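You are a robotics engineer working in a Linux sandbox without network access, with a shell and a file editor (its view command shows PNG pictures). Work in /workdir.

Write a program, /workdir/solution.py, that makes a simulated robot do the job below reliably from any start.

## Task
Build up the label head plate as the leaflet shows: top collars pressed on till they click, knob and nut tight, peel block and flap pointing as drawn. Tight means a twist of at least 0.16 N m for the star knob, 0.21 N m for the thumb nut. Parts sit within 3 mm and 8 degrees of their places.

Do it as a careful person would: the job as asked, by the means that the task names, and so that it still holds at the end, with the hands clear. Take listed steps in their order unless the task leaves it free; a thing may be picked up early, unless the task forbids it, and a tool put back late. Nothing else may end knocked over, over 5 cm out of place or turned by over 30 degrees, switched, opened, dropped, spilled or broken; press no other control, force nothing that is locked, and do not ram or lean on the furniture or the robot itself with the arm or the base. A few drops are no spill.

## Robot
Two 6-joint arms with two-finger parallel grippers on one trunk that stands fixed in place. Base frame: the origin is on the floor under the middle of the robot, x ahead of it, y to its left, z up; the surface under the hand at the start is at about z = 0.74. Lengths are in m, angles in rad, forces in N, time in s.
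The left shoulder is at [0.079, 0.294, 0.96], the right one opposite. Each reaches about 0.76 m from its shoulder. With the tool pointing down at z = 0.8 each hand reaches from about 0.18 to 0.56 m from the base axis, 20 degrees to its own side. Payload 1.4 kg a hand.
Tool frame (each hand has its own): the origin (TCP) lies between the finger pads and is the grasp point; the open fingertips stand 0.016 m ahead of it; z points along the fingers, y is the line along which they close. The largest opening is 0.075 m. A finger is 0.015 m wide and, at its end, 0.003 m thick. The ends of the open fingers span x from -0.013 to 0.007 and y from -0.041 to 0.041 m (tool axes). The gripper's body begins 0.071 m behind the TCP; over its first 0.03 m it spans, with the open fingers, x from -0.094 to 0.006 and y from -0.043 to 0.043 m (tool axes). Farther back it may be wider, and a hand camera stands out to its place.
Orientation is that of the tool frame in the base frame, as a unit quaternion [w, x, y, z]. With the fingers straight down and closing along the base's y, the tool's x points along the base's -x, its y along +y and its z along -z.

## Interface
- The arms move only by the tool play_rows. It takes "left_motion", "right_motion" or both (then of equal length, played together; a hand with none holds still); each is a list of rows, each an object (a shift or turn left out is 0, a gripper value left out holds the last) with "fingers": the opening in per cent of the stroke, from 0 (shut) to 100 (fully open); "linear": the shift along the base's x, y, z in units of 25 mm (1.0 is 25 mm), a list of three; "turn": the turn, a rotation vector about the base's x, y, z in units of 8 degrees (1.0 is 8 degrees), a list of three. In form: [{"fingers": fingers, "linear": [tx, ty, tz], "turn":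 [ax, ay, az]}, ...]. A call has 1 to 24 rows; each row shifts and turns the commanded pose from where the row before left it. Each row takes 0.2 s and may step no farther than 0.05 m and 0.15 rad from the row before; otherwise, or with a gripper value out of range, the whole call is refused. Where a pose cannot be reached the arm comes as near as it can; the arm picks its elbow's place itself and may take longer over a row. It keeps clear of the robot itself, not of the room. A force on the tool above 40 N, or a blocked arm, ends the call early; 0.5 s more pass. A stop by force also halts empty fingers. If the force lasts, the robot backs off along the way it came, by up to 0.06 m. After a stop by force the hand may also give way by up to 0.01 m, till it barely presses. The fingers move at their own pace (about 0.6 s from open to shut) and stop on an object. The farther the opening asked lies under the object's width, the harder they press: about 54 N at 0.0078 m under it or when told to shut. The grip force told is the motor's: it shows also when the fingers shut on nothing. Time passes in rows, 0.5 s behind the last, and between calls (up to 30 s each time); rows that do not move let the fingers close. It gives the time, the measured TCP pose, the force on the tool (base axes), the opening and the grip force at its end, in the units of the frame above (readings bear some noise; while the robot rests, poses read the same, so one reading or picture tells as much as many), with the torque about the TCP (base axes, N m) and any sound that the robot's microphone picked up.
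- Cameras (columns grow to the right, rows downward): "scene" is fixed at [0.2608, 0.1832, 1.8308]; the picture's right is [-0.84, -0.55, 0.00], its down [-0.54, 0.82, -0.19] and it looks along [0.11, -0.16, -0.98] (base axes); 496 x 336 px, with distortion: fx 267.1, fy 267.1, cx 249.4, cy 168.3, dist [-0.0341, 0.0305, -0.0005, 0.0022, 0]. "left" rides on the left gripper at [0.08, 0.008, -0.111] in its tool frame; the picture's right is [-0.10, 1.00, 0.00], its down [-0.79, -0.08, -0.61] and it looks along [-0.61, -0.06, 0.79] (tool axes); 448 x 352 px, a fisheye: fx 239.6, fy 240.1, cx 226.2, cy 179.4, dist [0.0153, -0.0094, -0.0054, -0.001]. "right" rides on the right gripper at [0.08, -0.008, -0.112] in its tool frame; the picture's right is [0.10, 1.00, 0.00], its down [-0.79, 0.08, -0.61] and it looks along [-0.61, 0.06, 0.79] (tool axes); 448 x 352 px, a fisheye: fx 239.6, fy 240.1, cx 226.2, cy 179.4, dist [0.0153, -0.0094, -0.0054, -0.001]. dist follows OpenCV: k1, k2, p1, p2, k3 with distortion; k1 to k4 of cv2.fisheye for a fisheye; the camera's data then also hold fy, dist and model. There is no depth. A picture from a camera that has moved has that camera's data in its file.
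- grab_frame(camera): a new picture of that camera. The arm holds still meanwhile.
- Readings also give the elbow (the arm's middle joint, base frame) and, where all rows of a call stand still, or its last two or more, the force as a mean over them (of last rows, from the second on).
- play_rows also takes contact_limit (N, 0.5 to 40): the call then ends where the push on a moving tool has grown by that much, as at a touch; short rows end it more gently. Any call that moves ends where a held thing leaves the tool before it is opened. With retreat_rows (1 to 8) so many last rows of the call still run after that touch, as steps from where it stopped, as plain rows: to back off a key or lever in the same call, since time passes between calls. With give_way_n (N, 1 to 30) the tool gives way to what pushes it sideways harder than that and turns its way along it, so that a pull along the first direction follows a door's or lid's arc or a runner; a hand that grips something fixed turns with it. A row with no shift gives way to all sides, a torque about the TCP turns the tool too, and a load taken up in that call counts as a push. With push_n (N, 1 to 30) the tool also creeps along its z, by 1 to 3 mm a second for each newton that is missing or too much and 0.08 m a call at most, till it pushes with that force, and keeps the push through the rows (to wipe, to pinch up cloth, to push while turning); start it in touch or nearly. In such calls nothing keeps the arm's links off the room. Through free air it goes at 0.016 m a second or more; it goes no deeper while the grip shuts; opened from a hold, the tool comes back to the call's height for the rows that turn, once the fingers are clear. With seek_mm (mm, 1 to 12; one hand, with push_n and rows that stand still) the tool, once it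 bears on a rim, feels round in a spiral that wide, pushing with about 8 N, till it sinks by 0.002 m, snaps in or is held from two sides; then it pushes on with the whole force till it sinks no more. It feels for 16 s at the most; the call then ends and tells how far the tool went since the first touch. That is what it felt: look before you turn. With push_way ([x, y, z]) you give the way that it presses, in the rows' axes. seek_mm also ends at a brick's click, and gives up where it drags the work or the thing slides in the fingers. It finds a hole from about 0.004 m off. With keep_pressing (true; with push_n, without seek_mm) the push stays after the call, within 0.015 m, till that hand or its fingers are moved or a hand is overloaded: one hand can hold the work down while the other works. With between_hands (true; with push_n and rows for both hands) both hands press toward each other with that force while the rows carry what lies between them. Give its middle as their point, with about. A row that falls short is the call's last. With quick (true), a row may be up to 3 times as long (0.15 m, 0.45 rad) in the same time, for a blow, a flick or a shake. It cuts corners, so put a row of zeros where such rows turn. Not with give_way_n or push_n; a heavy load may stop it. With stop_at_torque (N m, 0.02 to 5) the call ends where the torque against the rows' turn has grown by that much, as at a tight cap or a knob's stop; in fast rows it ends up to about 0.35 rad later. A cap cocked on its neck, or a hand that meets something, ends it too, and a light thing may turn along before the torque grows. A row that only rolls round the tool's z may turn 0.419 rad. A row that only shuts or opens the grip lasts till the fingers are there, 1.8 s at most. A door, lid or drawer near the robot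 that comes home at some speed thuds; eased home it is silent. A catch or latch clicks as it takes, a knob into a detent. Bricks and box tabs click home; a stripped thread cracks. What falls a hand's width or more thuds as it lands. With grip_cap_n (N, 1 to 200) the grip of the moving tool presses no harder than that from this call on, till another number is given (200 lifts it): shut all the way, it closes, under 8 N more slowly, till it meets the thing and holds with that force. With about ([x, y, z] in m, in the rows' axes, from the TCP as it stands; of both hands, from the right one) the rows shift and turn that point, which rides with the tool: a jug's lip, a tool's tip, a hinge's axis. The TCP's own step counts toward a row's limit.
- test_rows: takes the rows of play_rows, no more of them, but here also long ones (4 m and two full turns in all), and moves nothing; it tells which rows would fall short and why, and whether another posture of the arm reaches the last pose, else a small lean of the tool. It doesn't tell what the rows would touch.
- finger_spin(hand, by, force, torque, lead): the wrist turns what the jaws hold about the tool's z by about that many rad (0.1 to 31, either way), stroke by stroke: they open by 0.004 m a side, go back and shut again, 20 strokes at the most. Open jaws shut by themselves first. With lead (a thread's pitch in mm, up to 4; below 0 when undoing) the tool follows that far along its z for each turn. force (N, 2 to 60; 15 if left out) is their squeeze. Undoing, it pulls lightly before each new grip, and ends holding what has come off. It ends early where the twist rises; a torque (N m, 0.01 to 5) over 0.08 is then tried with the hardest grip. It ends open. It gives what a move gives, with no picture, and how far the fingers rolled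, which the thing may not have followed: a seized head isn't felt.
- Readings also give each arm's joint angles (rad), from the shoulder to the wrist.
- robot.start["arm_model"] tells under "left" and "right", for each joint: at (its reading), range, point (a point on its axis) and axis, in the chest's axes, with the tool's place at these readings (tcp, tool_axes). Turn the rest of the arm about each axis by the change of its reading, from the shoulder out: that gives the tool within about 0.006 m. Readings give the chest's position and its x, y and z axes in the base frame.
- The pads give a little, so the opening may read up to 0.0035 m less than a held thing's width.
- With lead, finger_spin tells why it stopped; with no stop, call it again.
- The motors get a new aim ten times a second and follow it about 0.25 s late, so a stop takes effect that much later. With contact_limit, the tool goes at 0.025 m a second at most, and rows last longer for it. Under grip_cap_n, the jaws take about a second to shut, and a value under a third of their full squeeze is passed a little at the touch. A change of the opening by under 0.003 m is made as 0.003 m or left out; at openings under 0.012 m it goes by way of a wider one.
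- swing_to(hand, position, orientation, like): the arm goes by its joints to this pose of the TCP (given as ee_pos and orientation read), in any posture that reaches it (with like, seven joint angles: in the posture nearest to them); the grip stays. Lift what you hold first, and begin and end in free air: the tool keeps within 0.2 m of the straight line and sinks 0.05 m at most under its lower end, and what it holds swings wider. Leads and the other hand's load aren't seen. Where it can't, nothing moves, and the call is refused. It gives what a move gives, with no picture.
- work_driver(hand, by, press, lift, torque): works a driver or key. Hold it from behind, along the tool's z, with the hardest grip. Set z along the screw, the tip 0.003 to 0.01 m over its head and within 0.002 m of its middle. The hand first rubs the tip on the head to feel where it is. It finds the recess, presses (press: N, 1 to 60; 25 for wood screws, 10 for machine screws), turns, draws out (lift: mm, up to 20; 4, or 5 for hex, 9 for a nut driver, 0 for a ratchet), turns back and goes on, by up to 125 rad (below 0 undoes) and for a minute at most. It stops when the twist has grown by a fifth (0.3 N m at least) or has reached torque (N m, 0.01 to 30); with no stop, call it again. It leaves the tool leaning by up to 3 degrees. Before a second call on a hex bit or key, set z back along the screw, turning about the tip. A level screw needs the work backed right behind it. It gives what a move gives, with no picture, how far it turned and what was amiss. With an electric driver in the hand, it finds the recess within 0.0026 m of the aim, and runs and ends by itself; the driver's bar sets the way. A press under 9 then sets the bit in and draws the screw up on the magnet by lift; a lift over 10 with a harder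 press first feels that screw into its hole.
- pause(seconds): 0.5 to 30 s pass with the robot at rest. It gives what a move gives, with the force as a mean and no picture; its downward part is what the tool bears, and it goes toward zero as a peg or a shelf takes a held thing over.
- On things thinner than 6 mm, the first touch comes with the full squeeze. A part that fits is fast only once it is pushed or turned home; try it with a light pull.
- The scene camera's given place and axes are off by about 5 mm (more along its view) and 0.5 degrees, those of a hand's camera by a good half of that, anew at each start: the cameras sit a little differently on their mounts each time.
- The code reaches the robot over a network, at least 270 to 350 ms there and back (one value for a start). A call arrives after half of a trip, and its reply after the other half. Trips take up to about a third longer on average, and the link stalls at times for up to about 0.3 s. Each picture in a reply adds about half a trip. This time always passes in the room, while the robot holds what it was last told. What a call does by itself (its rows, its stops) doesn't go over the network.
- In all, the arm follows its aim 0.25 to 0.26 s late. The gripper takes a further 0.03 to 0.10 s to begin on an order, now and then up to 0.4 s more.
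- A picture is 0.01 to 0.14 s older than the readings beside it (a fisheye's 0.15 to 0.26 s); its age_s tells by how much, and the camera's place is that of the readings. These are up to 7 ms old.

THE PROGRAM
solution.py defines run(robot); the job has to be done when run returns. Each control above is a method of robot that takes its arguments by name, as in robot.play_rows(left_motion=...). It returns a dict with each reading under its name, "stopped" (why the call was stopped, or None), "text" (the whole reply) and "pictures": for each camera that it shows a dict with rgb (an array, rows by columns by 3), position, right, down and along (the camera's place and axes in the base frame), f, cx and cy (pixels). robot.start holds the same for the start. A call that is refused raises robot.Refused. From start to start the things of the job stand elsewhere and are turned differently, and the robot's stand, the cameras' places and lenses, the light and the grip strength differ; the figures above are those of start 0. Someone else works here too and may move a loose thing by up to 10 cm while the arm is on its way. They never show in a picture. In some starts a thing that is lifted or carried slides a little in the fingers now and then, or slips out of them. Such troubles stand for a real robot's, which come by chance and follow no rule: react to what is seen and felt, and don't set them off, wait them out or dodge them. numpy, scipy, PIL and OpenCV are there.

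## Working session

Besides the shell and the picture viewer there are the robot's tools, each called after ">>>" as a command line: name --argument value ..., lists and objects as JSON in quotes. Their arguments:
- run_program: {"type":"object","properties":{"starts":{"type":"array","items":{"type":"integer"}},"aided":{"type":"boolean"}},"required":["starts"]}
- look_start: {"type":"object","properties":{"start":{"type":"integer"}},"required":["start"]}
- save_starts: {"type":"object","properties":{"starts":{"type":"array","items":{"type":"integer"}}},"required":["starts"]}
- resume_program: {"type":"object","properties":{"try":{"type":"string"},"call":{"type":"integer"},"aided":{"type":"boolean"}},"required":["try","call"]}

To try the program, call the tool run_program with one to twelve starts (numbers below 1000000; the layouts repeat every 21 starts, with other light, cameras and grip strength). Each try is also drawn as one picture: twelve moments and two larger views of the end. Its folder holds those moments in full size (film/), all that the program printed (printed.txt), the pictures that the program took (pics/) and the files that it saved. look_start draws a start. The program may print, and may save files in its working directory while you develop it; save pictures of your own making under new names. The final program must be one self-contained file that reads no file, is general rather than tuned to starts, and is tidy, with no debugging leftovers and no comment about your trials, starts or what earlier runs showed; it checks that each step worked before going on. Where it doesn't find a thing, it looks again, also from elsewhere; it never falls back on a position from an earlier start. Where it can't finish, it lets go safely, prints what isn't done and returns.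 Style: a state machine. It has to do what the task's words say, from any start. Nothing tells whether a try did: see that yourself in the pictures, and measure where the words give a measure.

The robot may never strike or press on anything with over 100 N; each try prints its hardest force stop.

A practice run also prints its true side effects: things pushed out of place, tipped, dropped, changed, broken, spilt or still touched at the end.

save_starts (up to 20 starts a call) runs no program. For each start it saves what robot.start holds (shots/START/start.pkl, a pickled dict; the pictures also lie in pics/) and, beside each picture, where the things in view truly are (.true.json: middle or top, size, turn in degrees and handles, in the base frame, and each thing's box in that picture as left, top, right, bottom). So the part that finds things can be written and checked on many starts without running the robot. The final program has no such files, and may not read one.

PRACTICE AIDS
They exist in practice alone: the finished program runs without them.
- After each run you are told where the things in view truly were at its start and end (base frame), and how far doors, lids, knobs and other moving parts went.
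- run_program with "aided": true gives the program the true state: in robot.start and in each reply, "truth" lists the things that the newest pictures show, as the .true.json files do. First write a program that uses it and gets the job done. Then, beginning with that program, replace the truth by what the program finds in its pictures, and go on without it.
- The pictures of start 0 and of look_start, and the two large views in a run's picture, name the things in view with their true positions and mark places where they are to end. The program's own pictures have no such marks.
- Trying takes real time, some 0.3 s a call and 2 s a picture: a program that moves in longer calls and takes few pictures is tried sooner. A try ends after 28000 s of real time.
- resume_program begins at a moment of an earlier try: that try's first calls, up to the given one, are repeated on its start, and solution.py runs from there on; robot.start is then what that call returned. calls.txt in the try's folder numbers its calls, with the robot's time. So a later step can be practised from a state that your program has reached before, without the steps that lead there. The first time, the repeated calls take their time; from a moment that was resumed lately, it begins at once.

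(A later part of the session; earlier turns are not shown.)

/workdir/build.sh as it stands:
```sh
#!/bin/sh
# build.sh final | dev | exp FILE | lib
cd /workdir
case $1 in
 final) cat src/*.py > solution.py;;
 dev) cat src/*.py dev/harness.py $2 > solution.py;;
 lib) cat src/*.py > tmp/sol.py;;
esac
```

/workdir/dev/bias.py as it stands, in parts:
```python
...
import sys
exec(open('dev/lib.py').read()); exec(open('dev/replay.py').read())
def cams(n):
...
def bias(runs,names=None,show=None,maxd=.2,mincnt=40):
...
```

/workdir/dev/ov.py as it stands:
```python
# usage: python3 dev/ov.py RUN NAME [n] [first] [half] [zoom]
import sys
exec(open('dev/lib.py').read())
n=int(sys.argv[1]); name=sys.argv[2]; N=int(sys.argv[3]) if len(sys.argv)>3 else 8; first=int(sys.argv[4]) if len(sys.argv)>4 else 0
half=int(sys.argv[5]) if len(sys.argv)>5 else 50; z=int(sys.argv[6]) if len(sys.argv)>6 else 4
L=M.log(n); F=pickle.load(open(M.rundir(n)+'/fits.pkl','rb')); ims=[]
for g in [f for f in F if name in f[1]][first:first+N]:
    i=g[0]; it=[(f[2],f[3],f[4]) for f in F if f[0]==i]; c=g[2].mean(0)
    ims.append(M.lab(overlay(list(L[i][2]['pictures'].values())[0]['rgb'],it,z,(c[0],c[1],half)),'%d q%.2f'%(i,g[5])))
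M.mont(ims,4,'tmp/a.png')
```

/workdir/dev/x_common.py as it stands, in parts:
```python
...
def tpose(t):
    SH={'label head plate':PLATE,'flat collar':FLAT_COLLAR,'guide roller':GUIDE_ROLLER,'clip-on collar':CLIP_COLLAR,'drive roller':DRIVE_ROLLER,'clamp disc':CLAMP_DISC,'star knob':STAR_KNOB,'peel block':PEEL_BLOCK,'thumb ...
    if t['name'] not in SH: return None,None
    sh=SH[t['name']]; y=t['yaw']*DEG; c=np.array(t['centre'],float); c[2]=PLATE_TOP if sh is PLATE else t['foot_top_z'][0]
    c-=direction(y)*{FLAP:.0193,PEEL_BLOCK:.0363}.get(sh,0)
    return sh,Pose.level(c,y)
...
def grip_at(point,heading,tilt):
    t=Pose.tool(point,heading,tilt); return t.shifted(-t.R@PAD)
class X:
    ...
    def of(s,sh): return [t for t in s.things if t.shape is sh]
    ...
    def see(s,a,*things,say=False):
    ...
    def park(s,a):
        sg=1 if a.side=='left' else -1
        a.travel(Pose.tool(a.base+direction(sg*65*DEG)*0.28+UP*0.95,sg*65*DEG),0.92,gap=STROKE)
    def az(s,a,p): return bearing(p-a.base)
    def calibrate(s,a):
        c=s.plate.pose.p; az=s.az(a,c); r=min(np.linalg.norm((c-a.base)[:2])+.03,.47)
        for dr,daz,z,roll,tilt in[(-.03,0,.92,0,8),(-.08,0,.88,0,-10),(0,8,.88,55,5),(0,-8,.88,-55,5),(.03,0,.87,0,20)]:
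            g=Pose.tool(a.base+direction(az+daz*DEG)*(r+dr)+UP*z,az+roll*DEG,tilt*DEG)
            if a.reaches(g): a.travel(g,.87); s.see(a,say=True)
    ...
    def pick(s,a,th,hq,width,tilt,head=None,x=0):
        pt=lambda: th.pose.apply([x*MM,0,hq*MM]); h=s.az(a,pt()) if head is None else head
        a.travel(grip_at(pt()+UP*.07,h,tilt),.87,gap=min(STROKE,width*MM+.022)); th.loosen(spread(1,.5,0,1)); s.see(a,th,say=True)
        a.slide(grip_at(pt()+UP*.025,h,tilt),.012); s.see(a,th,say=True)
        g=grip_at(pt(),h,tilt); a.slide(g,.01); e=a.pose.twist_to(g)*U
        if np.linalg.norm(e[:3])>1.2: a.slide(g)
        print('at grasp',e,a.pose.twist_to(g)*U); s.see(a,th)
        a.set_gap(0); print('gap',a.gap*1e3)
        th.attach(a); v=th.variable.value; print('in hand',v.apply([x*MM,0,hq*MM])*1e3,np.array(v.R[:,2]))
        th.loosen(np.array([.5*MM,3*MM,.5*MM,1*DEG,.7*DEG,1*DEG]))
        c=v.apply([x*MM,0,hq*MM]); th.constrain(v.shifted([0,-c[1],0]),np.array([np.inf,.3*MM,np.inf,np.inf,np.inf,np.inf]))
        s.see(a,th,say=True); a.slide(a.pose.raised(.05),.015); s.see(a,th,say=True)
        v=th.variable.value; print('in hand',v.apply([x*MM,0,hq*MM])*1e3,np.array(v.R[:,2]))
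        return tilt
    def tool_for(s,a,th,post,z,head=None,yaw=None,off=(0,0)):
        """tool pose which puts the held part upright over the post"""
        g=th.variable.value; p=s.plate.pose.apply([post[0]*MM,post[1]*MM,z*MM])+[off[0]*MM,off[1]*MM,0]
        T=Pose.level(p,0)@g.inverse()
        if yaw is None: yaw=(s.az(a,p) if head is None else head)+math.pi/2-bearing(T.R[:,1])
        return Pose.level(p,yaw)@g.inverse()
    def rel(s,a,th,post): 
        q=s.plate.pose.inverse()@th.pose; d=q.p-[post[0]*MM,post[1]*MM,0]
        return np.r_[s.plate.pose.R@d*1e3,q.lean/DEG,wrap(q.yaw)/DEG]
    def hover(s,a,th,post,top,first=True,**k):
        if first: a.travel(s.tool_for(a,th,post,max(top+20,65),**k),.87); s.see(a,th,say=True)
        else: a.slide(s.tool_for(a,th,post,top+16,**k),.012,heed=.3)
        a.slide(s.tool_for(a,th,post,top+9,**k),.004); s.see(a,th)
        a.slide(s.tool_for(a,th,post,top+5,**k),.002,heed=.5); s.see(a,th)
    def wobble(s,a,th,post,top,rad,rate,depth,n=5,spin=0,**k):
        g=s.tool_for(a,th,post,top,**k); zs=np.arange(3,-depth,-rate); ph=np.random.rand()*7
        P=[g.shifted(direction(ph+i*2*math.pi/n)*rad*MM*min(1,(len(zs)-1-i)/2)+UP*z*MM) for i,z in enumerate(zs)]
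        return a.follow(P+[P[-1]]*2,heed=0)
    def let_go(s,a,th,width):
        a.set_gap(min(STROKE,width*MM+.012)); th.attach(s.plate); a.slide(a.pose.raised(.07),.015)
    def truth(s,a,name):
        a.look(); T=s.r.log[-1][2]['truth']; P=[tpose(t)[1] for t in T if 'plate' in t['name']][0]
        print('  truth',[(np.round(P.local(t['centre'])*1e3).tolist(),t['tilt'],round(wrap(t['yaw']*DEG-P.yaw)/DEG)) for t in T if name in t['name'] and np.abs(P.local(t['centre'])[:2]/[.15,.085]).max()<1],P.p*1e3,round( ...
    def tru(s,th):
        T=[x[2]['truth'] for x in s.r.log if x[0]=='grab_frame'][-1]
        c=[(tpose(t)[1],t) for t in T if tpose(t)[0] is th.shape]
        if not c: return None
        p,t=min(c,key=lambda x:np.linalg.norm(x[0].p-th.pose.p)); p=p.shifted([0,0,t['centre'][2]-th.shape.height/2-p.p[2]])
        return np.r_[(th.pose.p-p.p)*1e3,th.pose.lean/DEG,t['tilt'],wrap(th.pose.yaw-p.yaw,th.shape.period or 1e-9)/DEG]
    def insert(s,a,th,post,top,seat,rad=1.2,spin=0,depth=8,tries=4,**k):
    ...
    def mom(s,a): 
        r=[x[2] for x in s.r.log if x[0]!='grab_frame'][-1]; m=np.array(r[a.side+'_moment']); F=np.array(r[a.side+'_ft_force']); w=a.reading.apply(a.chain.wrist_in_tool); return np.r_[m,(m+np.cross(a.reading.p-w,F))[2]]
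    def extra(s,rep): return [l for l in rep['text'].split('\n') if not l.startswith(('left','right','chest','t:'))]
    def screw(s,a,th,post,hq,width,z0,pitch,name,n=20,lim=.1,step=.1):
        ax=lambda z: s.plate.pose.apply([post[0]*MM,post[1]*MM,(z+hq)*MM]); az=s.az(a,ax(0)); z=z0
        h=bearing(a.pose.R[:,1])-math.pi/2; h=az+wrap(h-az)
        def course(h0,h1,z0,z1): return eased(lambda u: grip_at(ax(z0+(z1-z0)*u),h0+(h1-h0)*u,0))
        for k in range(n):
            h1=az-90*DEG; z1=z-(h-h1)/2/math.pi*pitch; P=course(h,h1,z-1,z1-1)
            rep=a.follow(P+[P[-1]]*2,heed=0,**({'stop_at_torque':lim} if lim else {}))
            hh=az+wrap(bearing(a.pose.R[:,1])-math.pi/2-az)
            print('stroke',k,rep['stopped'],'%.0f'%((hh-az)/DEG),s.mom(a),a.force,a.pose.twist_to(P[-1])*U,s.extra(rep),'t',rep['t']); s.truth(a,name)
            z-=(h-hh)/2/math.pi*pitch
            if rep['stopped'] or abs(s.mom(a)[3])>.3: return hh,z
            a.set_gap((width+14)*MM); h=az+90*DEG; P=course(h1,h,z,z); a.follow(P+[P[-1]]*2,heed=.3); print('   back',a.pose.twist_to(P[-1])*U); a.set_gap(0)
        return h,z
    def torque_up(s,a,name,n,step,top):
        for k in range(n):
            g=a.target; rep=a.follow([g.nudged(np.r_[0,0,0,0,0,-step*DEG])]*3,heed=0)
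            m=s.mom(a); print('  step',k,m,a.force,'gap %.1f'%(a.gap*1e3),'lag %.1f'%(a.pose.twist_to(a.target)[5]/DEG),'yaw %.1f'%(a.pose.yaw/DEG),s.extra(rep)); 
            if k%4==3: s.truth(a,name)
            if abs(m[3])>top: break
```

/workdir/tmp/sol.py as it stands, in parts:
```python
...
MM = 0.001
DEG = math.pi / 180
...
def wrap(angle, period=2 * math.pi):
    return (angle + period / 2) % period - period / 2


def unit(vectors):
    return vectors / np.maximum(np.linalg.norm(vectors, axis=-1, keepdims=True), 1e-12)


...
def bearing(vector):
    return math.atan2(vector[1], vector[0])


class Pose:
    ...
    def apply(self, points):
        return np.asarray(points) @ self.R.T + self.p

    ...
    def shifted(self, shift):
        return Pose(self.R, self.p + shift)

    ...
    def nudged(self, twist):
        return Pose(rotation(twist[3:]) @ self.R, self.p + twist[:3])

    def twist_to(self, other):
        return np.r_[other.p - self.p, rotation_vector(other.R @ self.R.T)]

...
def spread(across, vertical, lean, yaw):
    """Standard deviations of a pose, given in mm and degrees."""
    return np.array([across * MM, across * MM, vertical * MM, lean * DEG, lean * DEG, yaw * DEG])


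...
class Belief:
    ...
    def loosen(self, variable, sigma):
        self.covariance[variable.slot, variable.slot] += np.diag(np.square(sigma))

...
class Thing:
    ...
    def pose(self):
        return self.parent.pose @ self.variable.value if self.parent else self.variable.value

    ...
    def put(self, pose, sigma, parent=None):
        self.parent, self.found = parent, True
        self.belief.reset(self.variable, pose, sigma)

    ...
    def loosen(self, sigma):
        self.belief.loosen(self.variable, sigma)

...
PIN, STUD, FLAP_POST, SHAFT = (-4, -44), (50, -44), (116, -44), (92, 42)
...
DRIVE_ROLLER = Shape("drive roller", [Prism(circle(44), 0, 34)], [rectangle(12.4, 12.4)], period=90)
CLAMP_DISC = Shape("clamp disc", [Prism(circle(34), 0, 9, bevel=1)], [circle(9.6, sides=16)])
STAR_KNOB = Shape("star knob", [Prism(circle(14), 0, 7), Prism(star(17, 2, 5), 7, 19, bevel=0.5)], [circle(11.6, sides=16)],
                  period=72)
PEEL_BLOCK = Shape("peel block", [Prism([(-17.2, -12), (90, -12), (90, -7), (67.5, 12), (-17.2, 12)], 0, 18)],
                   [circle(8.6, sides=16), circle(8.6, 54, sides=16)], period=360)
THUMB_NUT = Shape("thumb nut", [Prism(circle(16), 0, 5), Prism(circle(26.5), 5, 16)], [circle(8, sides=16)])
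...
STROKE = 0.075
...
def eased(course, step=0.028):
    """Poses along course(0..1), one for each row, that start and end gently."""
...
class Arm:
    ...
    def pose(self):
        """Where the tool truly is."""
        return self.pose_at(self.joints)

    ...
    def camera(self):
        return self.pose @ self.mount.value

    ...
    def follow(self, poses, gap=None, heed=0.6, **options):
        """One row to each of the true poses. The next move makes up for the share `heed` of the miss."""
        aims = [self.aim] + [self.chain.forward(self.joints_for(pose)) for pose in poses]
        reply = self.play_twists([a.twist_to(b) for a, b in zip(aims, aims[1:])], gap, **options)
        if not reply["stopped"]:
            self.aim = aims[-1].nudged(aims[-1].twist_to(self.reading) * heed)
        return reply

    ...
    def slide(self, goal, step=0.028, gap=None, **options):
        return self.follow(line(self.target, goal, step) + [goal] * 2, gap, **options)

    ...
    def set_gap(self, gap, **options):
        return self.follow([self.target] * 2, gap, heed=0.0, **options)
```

```bash
cd /workdir; grep -v -e '^   see' -e '^in hand' -e '^   back' runs/020_start12/printed.txt | sed 's/\[ 363. -194.  755.\] -10//' | cut -c1-190 | tail -n +9
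```

```text
  truth [([92.0, 42.0, 17.0], 0, 0)] 
at grasp [-0.16  0.96 -0.97 -0.08 -0.21 -0.  ] [-0.26  0.96 -0.97 -0.08 -0.21 -0.  ]
gap 32.0
est-true [ 1.2  -1.2   0.31  1.08  0.   -0.  ]
 hover [ 0.8  -0.28 58.73  0.14  8.18] est-true [ 1.49  1.42 -1.84  0.13  1.   -0.  ]
 wobbled [-0.52  0.71 51.01  0.05  8.27] [-1.15  0.38 51.36  0.17  8.17] est-true [ 1.54  1.07 -1.21  0.14  1.    0.  ] [-4.15 -1.82  3.17] None
 hover [-1.46  0.35 56.77  0.07  8.08] est-true [ 1.23  1.04 -1.8   0.11  1.    0.  ]
 wobbled [ 0.1  -0.64 51.06  0.39  8.61] [-0.36 -0.22 51.18  0.55  8.43] est-true [ 2.33  0.43 -1.4   0.49  1.    0.  ] [1.83 0.66 2.3 ] None
 hover [-0.45 -0.09 60.26  0.22  8.68] est-true [ 1.24  0.55 -1.32  0.15  1.    0.  ]
 wobbled [ 0.45  0.17 51.11  0.46  8.46] [-0.19  0.21 51.41  0.57  8.38] est-true [ 1.49  0.83 -1.17  0.51  2.    0.  ] [2.35 0.44 2.8 ] None
 hover [ 0.44 -0.06 59.76  0.29  8.46] est-true [ 2.13  0.55 -1.84  0.23  2.    0.  ]
 wobbled [ 1.49  0.26 46.59  0.63  8.61] [ 1.34  0.3  46.82  0.63  8.55] est-true [ 2.03  0.9  -1.77  0.56  2.    0.  ] [-0.43 -0.38  0.65] None
 seated [ 1.82 -0.12 34.81  0.64  8.54] [ 1.35 -0.21 34.86  0.7   8.47] est-true [ 1.04  0.28 -0.73  0.64  2.   -0.  ] [-0.07  0.52  1.53] None
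  truth [([92.0, 42.0, 38.0], 0, 11)] 
at grasp [ 0.79  0.05 -0.44  0.48  0.05 -0.14] [ 0.79  0.05 -0.44  0.48  0.05 -0.14]
gap 34.4
est-true [ 0.57 -0.16  0.96  1.05  1.    0.72]
 hover [ -0.67   0.85  56.97   0.22 102.33] est-true [ 1.01  1.44 -1.65  0.2   1.    0.14]
 wobbled [  0.1    0.71  51.4    0.28 102.26] [ -0.6    0.69  51.71   0.49 102.27] est-true [ 1.09  1.25 -0.91  0.44  1.    0.08] [ 0.13 -0.17  2.64] None
  truth [([90.0, 41.0, 62.0], 1, 102)] 
stroke 0 stopped in row 14 (right hand): the torque grew by the amount asked; the commanded pose is now the measured one -59 [-0.33  0.62 -0.07  0.  ] [-3.4  0.2  0.1] [ -1.03  -0.22   0.1  
  truth [([92.0, 42.0, 60.0], 0, 42)] 
  step 0 [-0.02  0.01  0.03  0.01] [2.5  0.61 0.2 ] gap 34.4 lag -1.3 yaw 138.1 []
  step 1 [ 0.02  0.04  0.04 -0.17] [ 1.23  0.41 -0.71] gap 34.4 lag -1.2 yaw 136.0 []
  step 2 [-0.02  0.01  0.1   0.26] [3.32 0.36 0.06] gap 34.4 lag -1.3 yaw 134.1 []
  step 3 [-0.02 -0.03  0.05 -0.01] [5.03 1.11 0.89] gap 34.4 lag -1.5 yaw 132.3 []
  truth [([92.0, 42.0, 60.0], 0, 35)] 
  step 4 [ 0.04 -0.31  0.04 -0.01] [2.83 0.37 0.63] gap 34.4 lag -1.8 yaw 130.6 []
  step 5 [ 0.05 -0.02  0.05 -0.03] [ 0.71 -0.38  0.49] gap 34.4 lag -1.3 yaw 128.1 []
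  step 6 [-0.03  0.11  0.04 -0.06] [2.49 0.3  0.02] gap 34.4 lag -1.1 yaw 125.9 []
  step 7 [ 0.09 -0.15  0.08 -0.02] [1.59 0.21 0.04] gap 34.4 lag -1.9 yaw 124.8 []
  truth [([92.0, 42.0, 60.0], 0, 28)] 
  step 8 [ 0.01 -0.32  0.06  0.11] [ 1.66  0.24 -0.06] gap 34.4 lag -1.4 yaw 122.2 []
  step 9 [-0.06  0.12  0.1  -0.14] [ 0.84  0.22 -0.27] gap 34.4 lag -1.3 yaw 120.1 []
  step 10 [ 0.12 -0.17  0.06  0.01] [ 3.73  0.55 -0.17] gap 34.4 lag -1.6 yaw 118.4 []
  step 11 [ 0.01  0.16  0.08 -0.03] [ 4.36  0.74 -0.38] gap 34.4 lag -1.0 yaw 115.9 []
  truth [([92.0, 42.0, 60.0], 0, 19)] 
  step 12 [ 0.07 -0.46  0.06  0.02] [3.35 0.64 0.08] gap 34.4 lag -1.8 yaw 114.6 []
  step 13 [-0.03 -0.01  0.06 -0.  ] [1.38 0.84 0.1 ] gap 34.4 lag -1.2 yaw 112.0 []
  step 14 [-0.04  0.12  0.01  0.01] [ 1.39  0.59 -0.7 ] gap 34.4 lag -0.9 yaw 109.8 []
  step 15 [ 0.   -0.32  0.06  0.02] [ 2.82  1.18 -0.8 ] gap 34.4 lag -1.5 yaw 108.4 []
  truth [([92.0, 42.0, 60.0], 0, 11)] 
  truth [([92.0, 42.0, 60.0], 0, 11)] 
at grasp [-0.89  0.57 -0.79 -0.23 -0.11 -0.31] [-0.61  0.08 -0.22 -0.07 -0.07  0.04]
gap 23.599999999999998
est-true [ 1.93 -1.58 -0.22  0.72  1.   -0.3 ]
[-1.42 -0.81 31.89  0.21  0.06]
[ 4.04  0.12 -0.86  0.24  1.   -0.16]
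[-0.59 -0.38 31.73  0.15  0.21]
[ 3.28  0.38 -0.82  0.15  1.   -0.04]
[-1.46  0.04 29.91  0.32  0.36]
  truth [([31.0, -44.0, 9.0], 0, 0)] 
at grasp [-0.85  0.25 -3.27  0.03  0.63 -0.15] [ 1.05  0.2   1.82  0.02 -0.32 -0.25]
gap 0.0
est-true [ 39.33 -40.85  43.29   0.63   0.     0.  ]
 hover [-1.7  -1.15 37.41  0.33 77.68] est-true [-14.71 227.25  48.44   0.42   0.    -0.  ]
 wobbled [ 0.8   0.45 29.16  0.16 77.78] [ 0.19  0.57 29.35  0.14 77.75] est-true [-12.82 228.96  40.38   0.05   0.    -0.  ] [1.76 0.13 4.67] None
  truth [] 
stroke 0 None -90 [-0.04  0.02 -0.01 -0.1 ] [ 3.14 -0.07  0.06] [ 0.12 -1.82  1.78 -0.33 -0.15 -0.34] [] t 371.5
  truth [] 
stroke 1 None -90 [ 0.01 -0.04  0.02  0.08] [-2.48 -0.03  0.67] [ 1.15 -1.64  1.46 -0.26 -0.07 -0.41] [] t 395.5
  truth [] 
stroke 2 None -89 [-0.01  0.03  0.02 -0.07] [2.97 0.2  0.1 ] [-1.28 -1.62  0.69  0.02 -0.46 -0.65] [] t 419.6
  truth [] 
stroke 3 None -89 [-0.03  0.06  0.01 -0.06] [0.49 0.67 0.16] [-0.78 -1.42 -0.03  0.02 -0.45 -0.81] [] t 443.8
  truth [] 
stroke 4 None -90 [-0.05 -0.03 -0.01 -0.01] [ 0.36 -0.03  0.46] [-0.95 -2.23 -0.48  0.22  0.12 -0.5 ] [] t 468.0
  truth [] 
stroke 5 None -89 [-0.03  0.04  0.04 -0.01] [2.17 0.21 1.03] [-0.77 -1.53 -0.99  0.   -0.3  -0.65] [] t 492.4
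  truth [] 
stroke 6 None -90 [ 0.    0.03  0.   -0.  ] [1.27 0.12 0.37] [-1.57 -1.64 -1.91  0.23 -0.2  -0.4 ] [] t 516.8
  truth [] 
stroke 7 None -89 [-0.05  0.    0.06 -0.02] [2.94 0.51 0.73] [-1.46 -1.54 -2.33  0.31 -0.12 -0.65] [] t 540.8
  truth [] 
stroke 8 stopped in row 6 (right hand): the held thing left the tool; the commanded pose is now the measured one 81 [-0.01 -0.02 -0.02 -0.01] [0.2 0.4 0.5] [   0.38    0.4    -3.39    0.5   
  truth [] 
  step 0 [ 0.03 -0.02  0.02 -0.09] [-3.5  -0.81  0.39] gap 0.0 lag -0.1 yaw -91.3 []
  step 1 [-0.01  0.    0.03 -0.07] [-1.94 -0.34  0.62] gap 0.0 lag -0.0 yaw -93.4 []
  step 2 [ 0.01 -0.03  0.   -0.08] [-1.91 -0.15  0.62] gap 0.0 lag -0.3 yaw -95.1 []
  step 3 [-0.03 -0.02  0.   -0.09] [-2.33 -0.44 -0.28] gap 0.0 lag -0.1 yaw -97.3 []
  truth [] 
  step 4 [-0.04 -0.01  0.04 -0.02] [-1.59  0.07  0.24] gap 0.0 lag -0.2 yaw -99.2 []
  step 5 [ 0.03  0.    0.   -0.1 ] [-2.14 -0.14  0.74] gap 0.0 lag -0.1 yaw -101.4 []
  step 6 [ 0.04  0.01  0.07 -0.06] [-4.85 -1.02  0.69] gap 0.0 lag -0.2 yaw -103.2 []
  step 7 [ 0.01 -0.03  0.03 -0.05] [-4.57 -0.83  0.87] gap 0.0 lag -0.1 yaw -105.4 []
  truth [] 
  step 8 [0.   0.01 0.03 0.02] [-0.84  0.09 -0.31] gap 0.0 lag -0.2 yaw -107.3 []
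  step 9 [ 0.   -0.03  0.04 -0.06] [-3.08 -0.62 -0.27] gap 0.0 lag -0.2 yaw -109.2 []
  step 10 [ 0.02 -0.04  0.05 -0.03] [-2.31 -0.61  0.55] gap 0.0 lag -0.1 yaw -111.4 []
  step 11 [-0.04 -0.02 -0.01 -0.01] [ 0.37 -0.01 -0.29] gap 0.0 lag -0.2 yaw -113.3 []
  truth [] 
  step 12 [-0.01 -0.03  0.05  0.06] [-2.39 -0.05  0.22] gap 0.0 lag -0.1 yaw -115.3 []
  step 13 [ 0.   -0.01  0.02 -0.07] [-2.91 -0.44 -0.05] gap 0.0 lag -0.1 yaw -117.3 []
  step 14 [-0.01 -0.03  0.05 -0.06] [-3.27 -0.34  0.94] gap 0.0 lag -0.1 yaw -119.3 []
  step 15 [ 0.03 -0.03  0.01 -0.  ] [-0.88  0.03  0.44] gap 0.0 lag -0.2 yaw -121.2 []
  truth [] 
  truth [] 
at grasp [ 0.01 -1.2   0.3   0.1   0.04  0.03] [ 1.11 -1.21  1.6  -0.02 -0.15  0.03]
gap 20.8
est-true [-0.45  0.21  0.81  1.15  1.   -0.51]
 hover [ 1.2  -0.54 35.83  0.18 -0.23] est-true [ 0.17  0.6  -0.47  0.13  1.   -0.46]
 wobbled [ 0.56  0.8  20.14  0.55  0.62] [ 0.26  0.43 20.03  0.54  0.49] est-true [ 0.24  0.61 -0.29  0.38  1.    0.27] [ 3.58 -0.44  0.08] None
 seated [0.78 0.45 0.46 0.5  0.18] [0.64 0.14 0.43 0.44 0.15] est-true [-0.37  0.33 -0.89  0.27  1.   -0.07] [-1.13 -0.21  2.82] None
  truth [([136.0, -44.0, 13.0], 0, 0)] 
```

```bash
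cd /workdir
python3 - <<'EOF'
for f in ('dev/x_common.py','dev/lib.py'):
    s=open(f).read(); s=s.replace('PEEL_BLOCK:.0363','PEEL_BLOCK:.0353'); open(f,'w').write(s)
s=open('dev/x_common.py').read()
s=s.replace("gap=min(STROKE,width*MM+.022)); th.loosen(spread(1,.5,0,1)); s.see(a,th,say=True)","""gap=min(STROKE,width*MM+.022)); th.loosen(spread(1,.5,0,1)); s.see(a,th,say=True)
        e=s.tru(th)
        if np.linalg.norm(e[:2])>8:
            print('MOVED',e); th.put(th.pose.shifted(-e[:3]*MM*[1,1,0]).nudged(np.r_[0,0,0,0,0,-e[5]*DEG]),spread(2,1,.1,3)); return s.pick(a,th,hq,width,tilt,head,x)""")
s=s.replace("a.slide(s.tool_for(a,th,post,top+9,**k),.004); s.see(a,th)\n","""a.slide(s.tool_for(a,th,post,top+9,**k),.004); s.see(a,th)
        e=s.tru(th); print('  cheat',e); ray=unit(th.pose.p-a.camera.p); d=e[:3]@ray*MM; th.variable.value=th.variable.value.shifted(-a.pose.R.T@ray*d)
""")
a=s.index('    def screw'); b=s.index('    def torque_up')
s=s[:a]+'''    def screw(s,a,th,post,hq,width,z0,pitch,name,n=20,lim=.1):
        ax=lambda z: s.plate.pose.apply([post[0]*MM,post[1]*MM,(z+hq)*MM]); az=s.az(a,ax(0)); z=z0
        head=lambda: az+wrap(bearing(a.pose.R[:,1])-math.pi/2-az)
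        h=head()
        def course(h0,h1,z0,z1): return eased(lambda u: grip_at(ax(z0+(z1-z0)*u),h0+(h1-h0)*u,0))
        for k in range(n):
            h1=az-90*DEG; z1=z-(h-h1)/2/math.pi*pitch; P=course(h,h1,z-1,z1-1)
            rep=a.follow(P+[P[-1]]*2,heed=0,stop_at_torque=lim); hh=head()
            print('stroke',k,(rep['stopped'] or '')[:40],'%.0f'%((hh-az)/DEG),s.mom(a),a.force,a.pose.twist_to(P[-1])*U,s.extra(rep)[1:],'t',rep['t']); s.truth(a,name)
            z-=(h-hh)/2/math.pi*pitch
            if rep['stopped']:
                s.torque_up(a,name,3,2,.3)
                if abs(s.mom(a)[2])>.2: return
                h=head()
                if h-h1>10*DEG: continue
            a.set_gap((width+14)*MM); h=az+90*DEG; P=course(h1,h,z,z); a.follow(P+[P[-1]]*2,heed=.3); a.set_gap(0)
'''+s[b:]
s=s.replace("if abs(m[3])>top: break","if abs(m[2])>top: break")
open('dev/x_common.py','w').write(s)
EOF
cat > dev/e_x.py <<'EOF'
def main(r):
    s=X(r); L,R=s.arms['left'],s.arms['right']; a=R
    s.park(L); s.calibrate(R)
    def yawnear(th,post,period):
        T=s.tool_for(a,th,post,60); y=(T@th.variable.value).yaw
        return y+wrap(s.plate.pose.yaw-y,period*DEG)
    th=s.of(DRIVE_ROLLER)[0]; s.pick(a,th,22,44,0); print('est-true',s.tru(th))
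    k=dict(yaw=yawnear(th,SHAFT,90))
    s.insert(a,th,SHAFT,53,None,**k); s.insert(a,th,SHAFT,33,0,spin=3,**k); s.let_go(a,th,44); s.truth(a,'drive')
    th=s.of(CLAMP_DISC)[0]; s.pick(a,th,7,34,0); print('est-true',s.tru(th))
    assert s.insert(a,th,SHAFT,53,34); s.let_go(a,th,34); s.truth(a,'disc')
    th=s.of(STAR_KNOB)[0]; s.pick(a,th,13,38,0); print('est-true',s.tru(th))
    s.insert(a,th,SHAFT,53,None,tries=1); s.truth(a,'knob')
    s.screw(a,th,SHAFT,13,38,51,1.25,'knob',lim=.3)
    s.torque_up(a,'knob',24,2,1.6)
    s.let_go(a,th,40); s.truth(a,'knob')
    th=s.of(PEEL_BLOCK)[0]; s.pick(a,th,11,24,0,head=th.pose.yaw,x=27); print('est-true',s.tru(th))
    k=dict(yaw=s.plate.pose.yaw)
    s.insert(a,th,PIN,33,None,depth=6,**k); s.wobble(a,th,PIN,25.5,1.2,.6,8,**k); print(s.rel(a,th,PIN)); s.see(a,th); print(s.tru(th))
    a.slide(s.tool_for(a,th,PIN,-3,**k),.004,heed=0); print(s.rel(a,th,PIN)); s.let_go(a,th,24); s.truth(a,'block')
    th=s.of(THUMB_NUT)[0]; s.pick(a,th,11,27,0); print('est-true',s.tru(th))
    s.insert(a,th,STUD,33,None,tries=1); s.truth(a,'nut')
    s.screw(a,th,STUD,11,27,31,1.25,'nut',n=30,lim=.3)
    s.torque_up(a,'nut',24,2,1.6)
    s.let_go(a,th,27); s.truth(a,'nut')
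    print(('.'*100+'\n')*40)
EOF
cat dev/x_common.py dev/e_x.py > tmp/e.py; ./build.sh dev tmp/e.py
```

```text
(no output)
```

>>> run_program --starts '[12]' --aided true

```text
start 12: the program ran to its end; ended at 1047 s after 479 calls; force stops 0; side effects: none; picture: runs/021_start12/film.png
truly, at the start (base frame, m): label head plate middle [0.363, -0.194, 0.774], turned -10.0 degrees; flat collar middle [0.375, 0.114, 0.75], turned -71.0 degrees; guide roller middle [0.439, 0.136, 0.757], turned -71.0 degrees; flat collar middle [0.396, 0.051, 0.75], turned -71.0 degrees; guide roller middle [0.461, 0.074, 0.757], turned -71.0 degrees; flat collar middle [0.418, -0.011, 0.75], turned -71.0 degrees; guide roller middle [0.482, 0.011, 0.757], turned -71.0 degrees; drive roller middle [0.279, -0.466, 0.761], turned -60.0 degrees; clamp disc middle [0.312, -0.523, 0.748], turned -60.0 degrees; peel block middle [0.355, -0.463, 0.753], turned -60.0 degrees; wipe-down flap middle [0.408, -0.422, 0.757], turned -60.0 degrees; clip-on collar middle [0.503, 0.158, 0.753], turned 19.0 degrees; clip-on collar middle [0.525, 0.096, 0.753], turned 19.0 degrees; clip-on collar middle [0.547, 0.034, 0.753], turned 19.0 degrees; star knob middle [0.343, -0.577, 0.753], turned 30.0 degrees; thumb nut middle [0.459, -0.514, 0.752], turned 30.0 degrees
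truly, at the end (base frame, m): label head plate middle [0.363, -0.194, 0.774], turned -10.0 degrees; flat collar middle [0.375, 0.114, 0.75], turned -71.0 degrees; guide roller middle [0.439, 0.136, 0.757], turned -71.0 degrees; flat collar middle [0.396, 0.051, 0.75], turned -71.0 degrees; guide roller middle [0.461, 0.074, 0.757], turned -71.0 degrees; flat collar middle [0.418, -0.011, 0.75], turned -71.0 degrees; guide roller middle [0.482, 0.011, 0.757], turned -71.0 degrees; drive roller middle [0.461, -0.169, 0.772], turned -9.0 degrees; clamp disc middle [0.46, -0.169, 0.793], turned 1.0 degrees; peel block middle [0.386, -0.243, 0.764], turned -10.0 degrees; wipe-down flap middle [0.408, -0.421, 0.757], turned -60.0 degrees; clip-on collar middle [0.503, 0.158, 0.753], turned 19.0 degrees; clip-on collar middle [0.525, 0.096, 0.753], turned 19.0 degrees; clip-on collar middle [0.547, 0.034, 0.753], turned 19.0 degrees; star knob middle [0.461, -0.169, 0.808], turned 92.0 degrees; thumb nut middle [0.404, -0.246, 0.781], turned 30.0 degrees
..........................................................................
....................................................................................................
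....................................................................................................
....................................................................................................
....................................................................................................
....................................................................................................
....................................................................................................
....................................................................................................
....................................................................................................
....................................................................................................
....................................................................................................
....................................................................................................
....................................................................................................
....................................................................................................
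....................................................................................................
....................................................................................................
....................................................................................................
....................................................................................................
....................................................................................................
....................................................................................................
....................................................................................................
....................................................................................................
....................................................................................................
....................................................................................................
....................................................................................................
```

```bash
cd /workdir; grep -v -e '^   see' -e '^in hand' -e '^   back' -e '^\.\.\.' -e '^at grasp' runs/021_start12/printed.txt | sed 's/\[ 363. -194.  755.\] -10//' | awk '/^  truth/{printf "%s\n",$0; next} {printf "\n%s",$0}' | grep . | cut -c1-210 | tail -n +8
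```

```text
 wobbled [ 0.89 -0.9  23.86  0.18  0.09] [ 0.15 -0.15 23.8   0.28  0.12] est-true [-0.14  0.52  0.63  0.32  1.   -0.88] [ 2.85  1.36 -0.16] None
 seated [0.47 0.28 0.6  0.32 0.15] [-0.06  0.19  0.59  0.2   0.02] est-true [-0.34  1.89  0.43  0.3   1.   -0.97] [-1.24  0.04  2.86] None  truth [([92.0, 42.0, 17.0], 0, 1)] 
gap 32.0
est-true [ 0.53 -0.72  0.86  0.96  0.    0.  ]
  cheat [ 0.81  1.89 -1.04  0.51  1.   -0.  ]
 hover [-0.73  0.12 60.74  0.38  7.87] est-true [-0.04  1.04  0.03  0.43  1.    0.  ]
 wobbled [ 0.63 -0.17 45.71  0.51  8.16] [ 0.17  0.16 45.64  0.49  8.  ] est-true [-0.14  1.04  0.94  0.38  2.   -0.  ] [-0.35 -0.24  0.28] None
 seated [ 0.74 -0.04 34.71  0.52  8.14] [ 0.01  0.09 35.24  0.54  8.  ] est-true [-0.29  0.95  0.53  0.44  2.   -0.  ] [3.06 0.81 4.02] None  truth [([92.0, 42.0, 38.0], 0, 11)] 
gap 34.4
est-true [ 0.7  -0.18  1.17  0.39  1.    1.05]
  cheat [ 1.44  2.   -1.56  0.6   1.    0.38]
 hover [ -1.74  -0.38  57.18   0.36 102.43] est-true [-0.02  1.66  0.33  0.21  1.    0.42]
 wobbled [  0.92   0.65  51.41   0.21 102.64] [  0.24   0.13  51.64   0.33 102.48] est-true [-0.04  1.2   0.79  0.32  0.    0.48] [-2.38 -1.52  2.31] None  truth [([92.0, 42.0, 60.0], 0, 101)] 
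stroke 0 stopped in row 14 (right hand): the torq -57 [-0.36  0.58 -0.05  0.02] [-3.2  0.  -0.6] [ -1.32   0.6    3.11   0.32   0.16 -32.85] [] t 198.9  truth [([92.0, 42.0, 60.0], 0, 44)] 
  step 0 [-0.02 -0.03  0.07  0.01] [3.91 0.8  0.73] gap 34.4 lag -1.1 yaw 140.2 []
  step 1 [ 0.26 -0.46  0.05 -0.01] [ 2.99  0.33 -0.21] gap 34.4 lag -1.5 yaw 138.6 []
  step 2 [0.03 0.03 0.08 0.07] [-0.52  0.3  -0.57] gap 34.4 lag -1.3 yaw 136.4 []
stroke 1  -89 [-0.04  0.02  0.06  0.01] [-2.59  0.06 -2.07] [-1.4   0.46  3.05  0.51  0.01 -1.02] [] t 207.3  truth [([92.0, 42.0, 60.0], 0, 12)] 
stroke 2  -89 [ 0.08 -0.02  0.06  0.01] [-0.02 -0.28 -0.06] [-0.9  -0.72  0.21  0.06 -0.22 -1.12] [] t 234.9  truth [([92.0, 42.0, 59.0], 0, -168)] 
stroke 3  -90 [-0.11  0.72  0.05 -0.18] [7.11 1.77 0.56] [-0.59 -1.32 -0.76 -0.29 -0.11 -0.3 ] [] t 261.5  truth [([92.0, 42.0, 59.0], 0, 12)] 
stroke 4  -89 [-0.21  0.36  0.04 -0.12] [4.45 1.06 0.97] [-1.   -0.91 -1.1   0.39 -0.18 -0.87] [] t 288.0  truth [([92.0, 42.0, 58.0], 0, -168)] 
stroke 5  -90 [-0.04  0.27  0.04 -0.11] [3.2  0.51 0.24] [-1.01 -0.87 -0.76  0.   -0.32 -0.46] [] t 312.3  truth [([92.0, 42.0, 57.0], 0, 12)] 
stroke 6  -89 [-0.13  0.37  0.06 -0.11] [6.63 1.26 0.89] [-0.8  -0.87 -1.46  0.24 -0.2  -0.55] [] t 336.7  truth [([92.0, 42.0, 57.0], 0, -169)] 
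stroke 7  -89 [ 0.    0.32  0.06 -0.09] [4.42 1.07 0.92] [-0.82 -1.46 -1.77  0.19 -0.45 -0.7 ] [] t 361.2  truth [([92.0, 42.0, 56.0], 0, 12)] 
stroke 8  -90 [-0.13  0.31  0.05 -0.06] [0.36 0.29 0.81] [-1.21 -0.95 -2.52  0.15 -0.13 -0.46] [] t 386.4  truth [([92.0, 42.0, 56.0], 0, -169)] 
stroke 9  -89 [ 0.    0.04  0.06 -0.06] [1.28 0.45 0.3 ] [-0.72 -1.93 -1.81  0.2  -0.45 -0.7 ] [] t 411.4  truth [([92.0, 42.0, 55.0], 0, 11)] 
stroke 10  -89 [ 0.07 -0.34  0.03 -0.  ] [ 0.28 -0.49  0.3 ] [-0.92 -1.   -0.9   0.55 -0.56 -1.11] [] t 437.3  truth [([92.0, 42.0, 54.0], 0, -168)] 
stroke 11  -90 [-0.06  0.48  0.04 -0.14] [6.65 1.3  0.71] [-1.01 -1.5  -0.74  0.53 -0.42 -0.13] [] t 461.6  truth [([92.0, 42.0, 54.0], 0, 11)] 
stroke 12  -89 [ 0.    0.11  0.01 -0.09] [-0.02  0.14  0.1 ] [-1.02 -1.37 -1.07  0.37 -0.43 -0.54] [] t 488.7  truth [([92.0, 42.0, 53.0], 0, -169)] 
stroke 13 stopped in row 20 (right hand): the torq 1 [-0.01  0.01 -0.02 -0.02] [-0.8 -0.4  0.8] [ -0.61   1.01  -1.29   0.24  -0.35 -91.01] [] t 509.4  truth [([92.0, 42.0, 53.0], 0, 102)] 
  step 0 [0.06 0.01 0.35 0.35] [1.81 0.36 0.07] gap 34.4 lag -1.4 yaw -161.4 []
  step 0 [0.05 0.1  0.58 0.65] [3.23 0.75 0.7 ] gap 34.4 lag -3.3 yaw -161.5 []
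  step 1 [0.02 0.11 0.88 0.89] [3.45 0.57 0.23] gap 34.4 lag -5.1 yaw -161.7 []
  step 2 [0.14 0.07 1.11 1.14] [-1.55 -1.65 -0.06] gap 34.4 lag -6.8 yaw -162.0 []
  step 3 [0.02 0.09 1.29 1.36] [-0.21 -0.95  0.77] gap 34.4 lag -7.8 yaw -163.0 []  truth [([92.0, 42.0, 53.0], 0, 102)] 
  step 4 [0.01 0.06 1.32 1.36] [-0.45 -0.53  0.83] gap 34.4 lag -8.3 yaw -164.5 []
  step 5 [0.09 0.28 1.2  1.21] [4.99 0.85 0.7 ] gap 35.2 lag -7.4 yaw -167.4 []
  step 6 [0.04 0.26 1.27 1.27] [5.84 1.02 0.52] gap 35.2 lag -8.0 yaw -168.8 []
  step 7 [0.21 0.21 1.3  1.32] [3.76 0.51 0.47] gap 35.2 lag -8.1 yaw -170.7 []  truth [([92.0, 42.0, 53.0], 0, 102)] 
  step 8 [0.09 0.2  1.22 1.27] [ 1.65 -0.35  0.86] gap 35.6 lag -7.6 yaw -173.2 []
  step 9 [0.08 0.16 1.08 1.07] [6.02 0.94 0.7 ] gap 35.6 lag -6.9 yaw -175.9 []
  step 10 [0.13 0.14 1.03 1.02] [7.79 1.46 0.56] gap 35.6 lag -6.1 yaw -178.8 []
  step 11 [0.19 0.13 0.89 0.9 ] [6.31 0.51 1.13] gap 35.6 lag -5.9 yaw 179.1 []  truth [([92.0, 42.0, 53.0], 0, 102)] 
  step 12 [0.12 0.06 0.81 0.8 ] [6.59 1.29 0.62] gap 35.6 lag -5.0 yaw 176.2 []
  step 13 [0.09 0.07 0.71 0.73] [5.07 0.69 0.36] gap 35.2 lag -4.3 yaw 173.5 []
  step 14 [0.06 0.03 0.64 0.62] [-0.6  -0.56  0.15] gap 35.2 lag -3.9 yaw 171.1 []
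  step 15 [0.24 0.   0.36 0.41] [-1.24 -1.62  0.63] gap 34.4 lag -2.0 yaw 167.2 []  truth [([92.0, 42.0, 53.0], 0, 102)] 
  step 16 [ 0.14 -0.05  0.56  0.59] [-1.31 -1.37  0.62] gap 34.4 lag -3.5 yaw 166.7 []
  step 17 [ 0.06 -0.04  0.71  0.68] [5.33 0.71 0.97] gap 34.0 lag -4.1 yaw 165.3 []
  step 18 [0.22 0.05 0.76 0.78] [ 3.63 -0.59  0.74] gap 34.0 lag -4.5 yaw 163.7 []
  step 19 [0.01 0.26 0.99 0.92] [8.73 1.26 0.74] gap 34.0 lag -5.4 yaw 162.6 []  truth [([92.0, 42.0, 53.0], 0, 102)] 
  step 20 [0.07 0.19 1.09 1.08] [6.39 0.07 0.61] gap 34.0 lag -6.6 yaw 161.8 []
  step 21 [ 0.17 -0.11  1.2   1.27] [-2.17 -2.23  0.04] gap 34.4 lag -7.6 yaw 160.8 []
  step 22 [0.07 0.16 1.35 1.35] [7.84 0.25 0.78] gap 34.4 lag -7.9 yaw 159.1 []
  step 23 [0.14 0.07 1.3  1.32] [ 5.3  -1.28  1.24] gap 34.4 lag -7.9 yaw 157.1 []  truth [([92.0, 42.0, 53.0], 0, 102)] 
  truth [([92.0, 42.0, 53.0], 0, 102)] 
gap 23.599999999999998
est-true [-0.97 -0.87  0.91  1.86  1.   -0.06]
  cheat [ 0.37  0.52 -1.61  0.54  1.   -0.12]
 hover [-1.26 -0.58 39.68  0.25 -0.01] est-true [-0.47  1.35  0.48  0.27  1.   -0.09]
 wobbled [ 1.7   0.47 33.34  0.2   0.15] [ 1.37  0.35 33.62  0.28  0.01] est-true [-0.83  1.29  0.41  0.25  1.   -0.07] [ 1.94 -0.76  1.12] None
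  cheat [-0.62  0.4   1.06  0.19  1.   -0.06]
 hover [ 1.36  0.53 36.89  0.47 -0.04] est-true [ 1.11  0.45 -0.3   0.38  1.   -0.14]
 wobbled [ 0.89  0.25 30.73  0.39  0.17] [ 0.6   0.17 30.8   0.47  0.1 ] est-true [ 0.36  0.09 -0.39  0.34  1.    0.  ] [ 0.33  0.29 -1.68] None
  cheat [ 0.68  0.4  -0.9   0.62  1.   -0.14]
 hover [ 1.37 -0.31 41.84  0.79 -0.08] est-true [ 0.09  0.61  0.66  0.65  0.   -0.19]
 wobbled [-0.85 -0.99 33.54  0.37  0.19] [-1.34 -1.07 33.76  0.38  0.07] est-true [ 0.38  0.85  0.59  0.27  1.   -0.04] [0.86 0.33 1.42] None
  cheat [-0.41  0.62  0.65  0.05  1.   -0.08]
 hover [ 1.22 -0.49 38.99  0.62  0.09] est-true [-0.05  1.42 -0.18  0.51  1.   -0.01]
 wobbled [ 0.19  0.38 27.75  0.34 -0.27] [ 0.12  0.46 27.81  0.43 -0.44] est-true [-0.26  0.76 -0.36  0.28  1.    0.46] [ 0.34 -0.1  -1.6 ] None
[ 0.39  0.48 18.12  0.31 -0.17]
[-0.38  1.29 -0.17  0.19  1.   -0.37]
[ 0.78  0.9   0.81  0.29 -0.18]  truth [([31.0, -44.0, 9.0], 0, 0)] 
gap 26.8
est-true [-0.12 -0.75  1.34  0.12  1.   -0.  ]
  cheat [ 0.84  0.59 -0.35  0.57  0.   -0.  ]
 hover [-1.37 -1.11 39.44  0.25 78.06] est-true [-0.36  0.39  0.04  0.12  1.   -0.  ]
 wobbled [ 0.7   0.08 25.85  0.61 78.49] [ 0.42  0.07 25.98  0.73 78.46] est-true [0.43 0.57 0.58 0.53 0.   0.  ] [ 0.05 -0.26  0.87] None  truth [([49.0, -44.0, 33.0], 0, 77)] 
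stroke 0  -89 [-0.06 -0.02  0.05 -0.03] [ 2.61  0.33 -2.4 ] [-0.56 -0.68  5.68  0.51 -0.19 -0.82] [] t 695.2  truth [([49.0, -44.0, 33.0], 0, -12)] 
stroke 1  -89 [-0.18  0.15  0.03 -0.07] [1.94 0.96 0.01] [-0.91 -0.54  2.05  0.58 -0.11 -0.99] [] t 721.8  truth [([49.0, -44.0, 33.0], 0, 169)] 
stroke 2  -89 [-0.12  0.15  0.06 -0.04] [ 4.06 -0.09  0.86] [-0.71 -0.88  0.22  0.49 -0.2  -0.66] [] t 748.5  truth [([49.0, -44.0, 32.0], 0, -9)] 
stroke 3  -89 [-0.07  0.08  0.03 -0.11] [3.93 0.43 0.27] [-0.92  0.31 -0.49  0.57 -0.27 -0.98] [] t 772.8  truth [([49.0, -44.0, 31.0], 0, 172)] 
stroke 4  -89 [-0.08 -0.04  0.07  0.02] [ 1.68 -0.04  0.3 ] [-1.11  0.39 -0.12  0.8  -0.01 -0.98] [] t 797.4  truth [([49.0, -44.0, 31.0], 0, -6)] 
stroke 5  -89 [-0.16  0.27  0.03 -0.11] [4.09 0.28 0.57] [-1.22  0.08 -0.94  0.72 -0.26 -0.66] [] t 824.3  truth [([49.0, -44.0, 30.0], 0, 175)] 
stroke 6  -89 [-0.12  0.05  0.06  0.04] [0.41 0.37 0.18] [-1.02  0.38 -2.08  0.63 -0.02 -0.82] [] t 849.4  truth [([49.0, -44.0, 29.0], 0, -2)] 
stroke 7  -90 [-0.07  0.13  0.04  0.02] [-0.63  0.2   0.04] [-0.62 -0.23 -1.81  0.47 -0.2  -0.5 ] [] t 874.0  truth [([49.0, -44.0, 29.0], 0, -180)] 
stroke 8  -89 [-0.08  0.14  0.04 -0.08] [ 1.51 -0.19  1.49] [-0.82 -0.52 -2.03  0.47 -0.2  -0.91] [] t 897.9  truth [([49.0, -44.0, 28.0], 0, 3)] 
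stroke 9  -89 [-0.18  0.2   0.1   0.04] [0.55 0.24 1.2 ] [-1.02 -0.02 -2.45  0.63 -0.02 -1.15] [] t 922.2  truth [([49.0, -44.0, 28.0], 0, -175)] 
stroke 10  -89 [-0.04  0.1   0.06 -0.03] [ 3.25 -0.16  0.31] [-1.13 -0.01 -1.78  0.47 -0.19 -0.91] [] t 946.9  truth [([49.0, -44.0, 27.0], 0, 5)] 
stroke 11  -89 [-0.09  0.07  0.08 -0.03] [3.83 0.07 0.58] [-0.82 -1.02 -2.29  0.56 -0.28 -0.66] [] t 972.1  truth [([49.0, -44.0, 26.0], 0, -175)] 
stroke 12 stopped in row 3 (right hand): the torqu -46 [-0.09  0.02 -0.05 -0.  ] [-2.7  0.1  0. ] [ -0.54  -0.05  -2.15   0.85  -0.41 -44.24] [] t 994.2  truth [([49.0, -44.0, 26.0], 0, 49)] 
  step 0 [ 0.07 -0.03  0.2   0.24] [-2.07 -0.37  0.12] gap 26.0 lag -1.6 yaw 142.9 []
  step 1 [ 0.11 -0.09  0.38  0.34] [ 3.3  -0.29  0.26] gap 26.0 lag -3.3 yaw 142.6 []
  step 0 [ 0.2  -0.19  0.51  0.52] [ 4.22 -0.61  0.43] gap 26.4 lag -3.9 yaw 141.2 []
  step 1 [ 0.18 -0.22  0.61  0.68] [ 1.73 -0.78  0.48] gap 26.4 lag -4.4 yaw 139.7 []
  step 2 [ 0.04 -0.12  0.57  0.54] [ 3.98 -0.13  0.46] gap 26.4 lag -4.5 yaw 137.8 []
  step 3 [ 0.05 -0.09  0.62  0.63] [-0.31 -0.23 -0.03] gap 26.4 lag -4.8 yaw 136.1 []  truth [([49.0, -44.0, 26.0], 0, 45)] 
  step 4 [ 0.13 -0.2   0.61  0.62] [-0.26 -0.04  0.01] gap 26.4 lag -4.9 yaw 134.2 []
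  step 5 [-0.16 -0.13  0.53  0.6 ] [ 2.05 -0.13  0.25] gap 26.4 lag -4.4 yaw 131.7 []
  step 6 [ 0.18 -0.36  0.51  0.51] [ 3.06 -0.32 -0.11] gap 26.8 lag -4.1 yaw 129.4 []
  step 7 [-0.08 -0.01  0.49  0.42] [5.18 0.33 0.13] gap 26.8 lag -3.7 yaw 127.0 []  truth [([49.0, -44.0, 26.0], 0, 43)] 
  step 8 [0.01 0.08 0.47 0.4 ] [5.27 0.42 0.22] gap 26.8 lag -3.5 yaw 124.8 []
  step 9 [ 0.08 -0.05  0.46  0.41] [ 2.87 -0.69  0.38] gap 26.8 lag -3.2 yaw 122.5 []
  step 10 [-0.07 -0.18  0.32  0.4 ] [0.31 0.46 0.03] gap 26.8 lag -2.8 yaw 120.1 []
  step 11 [ 0.   -0.16  0.38  0.38] [-1.2  -0.02  0.09] gap 26.8 lag -2.8 yaw 118.0 []  truth [([49.0, -44.0, 26.0], 0, 43)] 
  step 12 [-0.01  0.07  0.3   0.16] [4.14 0.36 0.06] gap 26.4 lag -2.2 yaw 115.5 []
  step 13 [ 0.1  -0.12  0.23  0.2 ] [0.95 0.16 0.25] gap 26.4 lag -1.7 yaw 112.9 []
  step 14 [ 0.04 -0.05  0.18  0.17] [ 1.53 -0.04  0.37] gap 26.4 lag -1.9 yaw 111.1 []
  step 15 [ 0.07 -0.06  0.23  0.19] [ 2.68 -0.46  0.16] gap 26.4 lag -2.0 yaw 109.3 []  truth [([49.0, -44.0, 26.0], 0, 43)] 
  step 16 [ 0.04 -0.02  0.32  0.24] [3.89 0.21 0.14] gap 26.0 lag -2.2 yaw 107.5 []
  step 17 [ 0.01 -0.14  0.4   0.32] [3.57 0.05 0.69] gap 26.0 lag -3.2 yaw 106.5 []
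  step 18 [ 0.06 -0.19  0.48  0.4 ] [4.1  0.3  0.26] gap 26.4 lag -3.6 yaw 104.9 []
  step 19 [ 0.05 -0.08  0.54  0.41] [4.75 0.26 0.11] gap 26.4 lag -4.0 yaw 103.3 []  truth [([49.0, -44.0, 26.0], 0, 42)] 
  step 20 [ 0.05 -0.29  0.58  0.47] [ 3.7  -0.5   0.09] gap 26.4 lag -4.4 yaw 101.7 []
  step 21 [ 0.06 -0.1   0.62  0.53] [ 4.42  0.21 -0.2 ] gap 26.4 lag -4.3 yaw 99.5 []
  step 22 [ 0.06 -0.21  0.55  0.48] [ 1.21  0.09 -0.1 ] gap 26.4 lag -4.1 yaw 97.4 []
  step 23 [-0.11 -0.09  0.54  0.45] [3.65 0.28 0.02] gap 26.8 lag -3.9 yaw 95.1 []  truth [([49.0, -44.0, 26.0], 0, 40)] 
  truth [([49.0, -44.0, 26.0], 0, 40)] 
```

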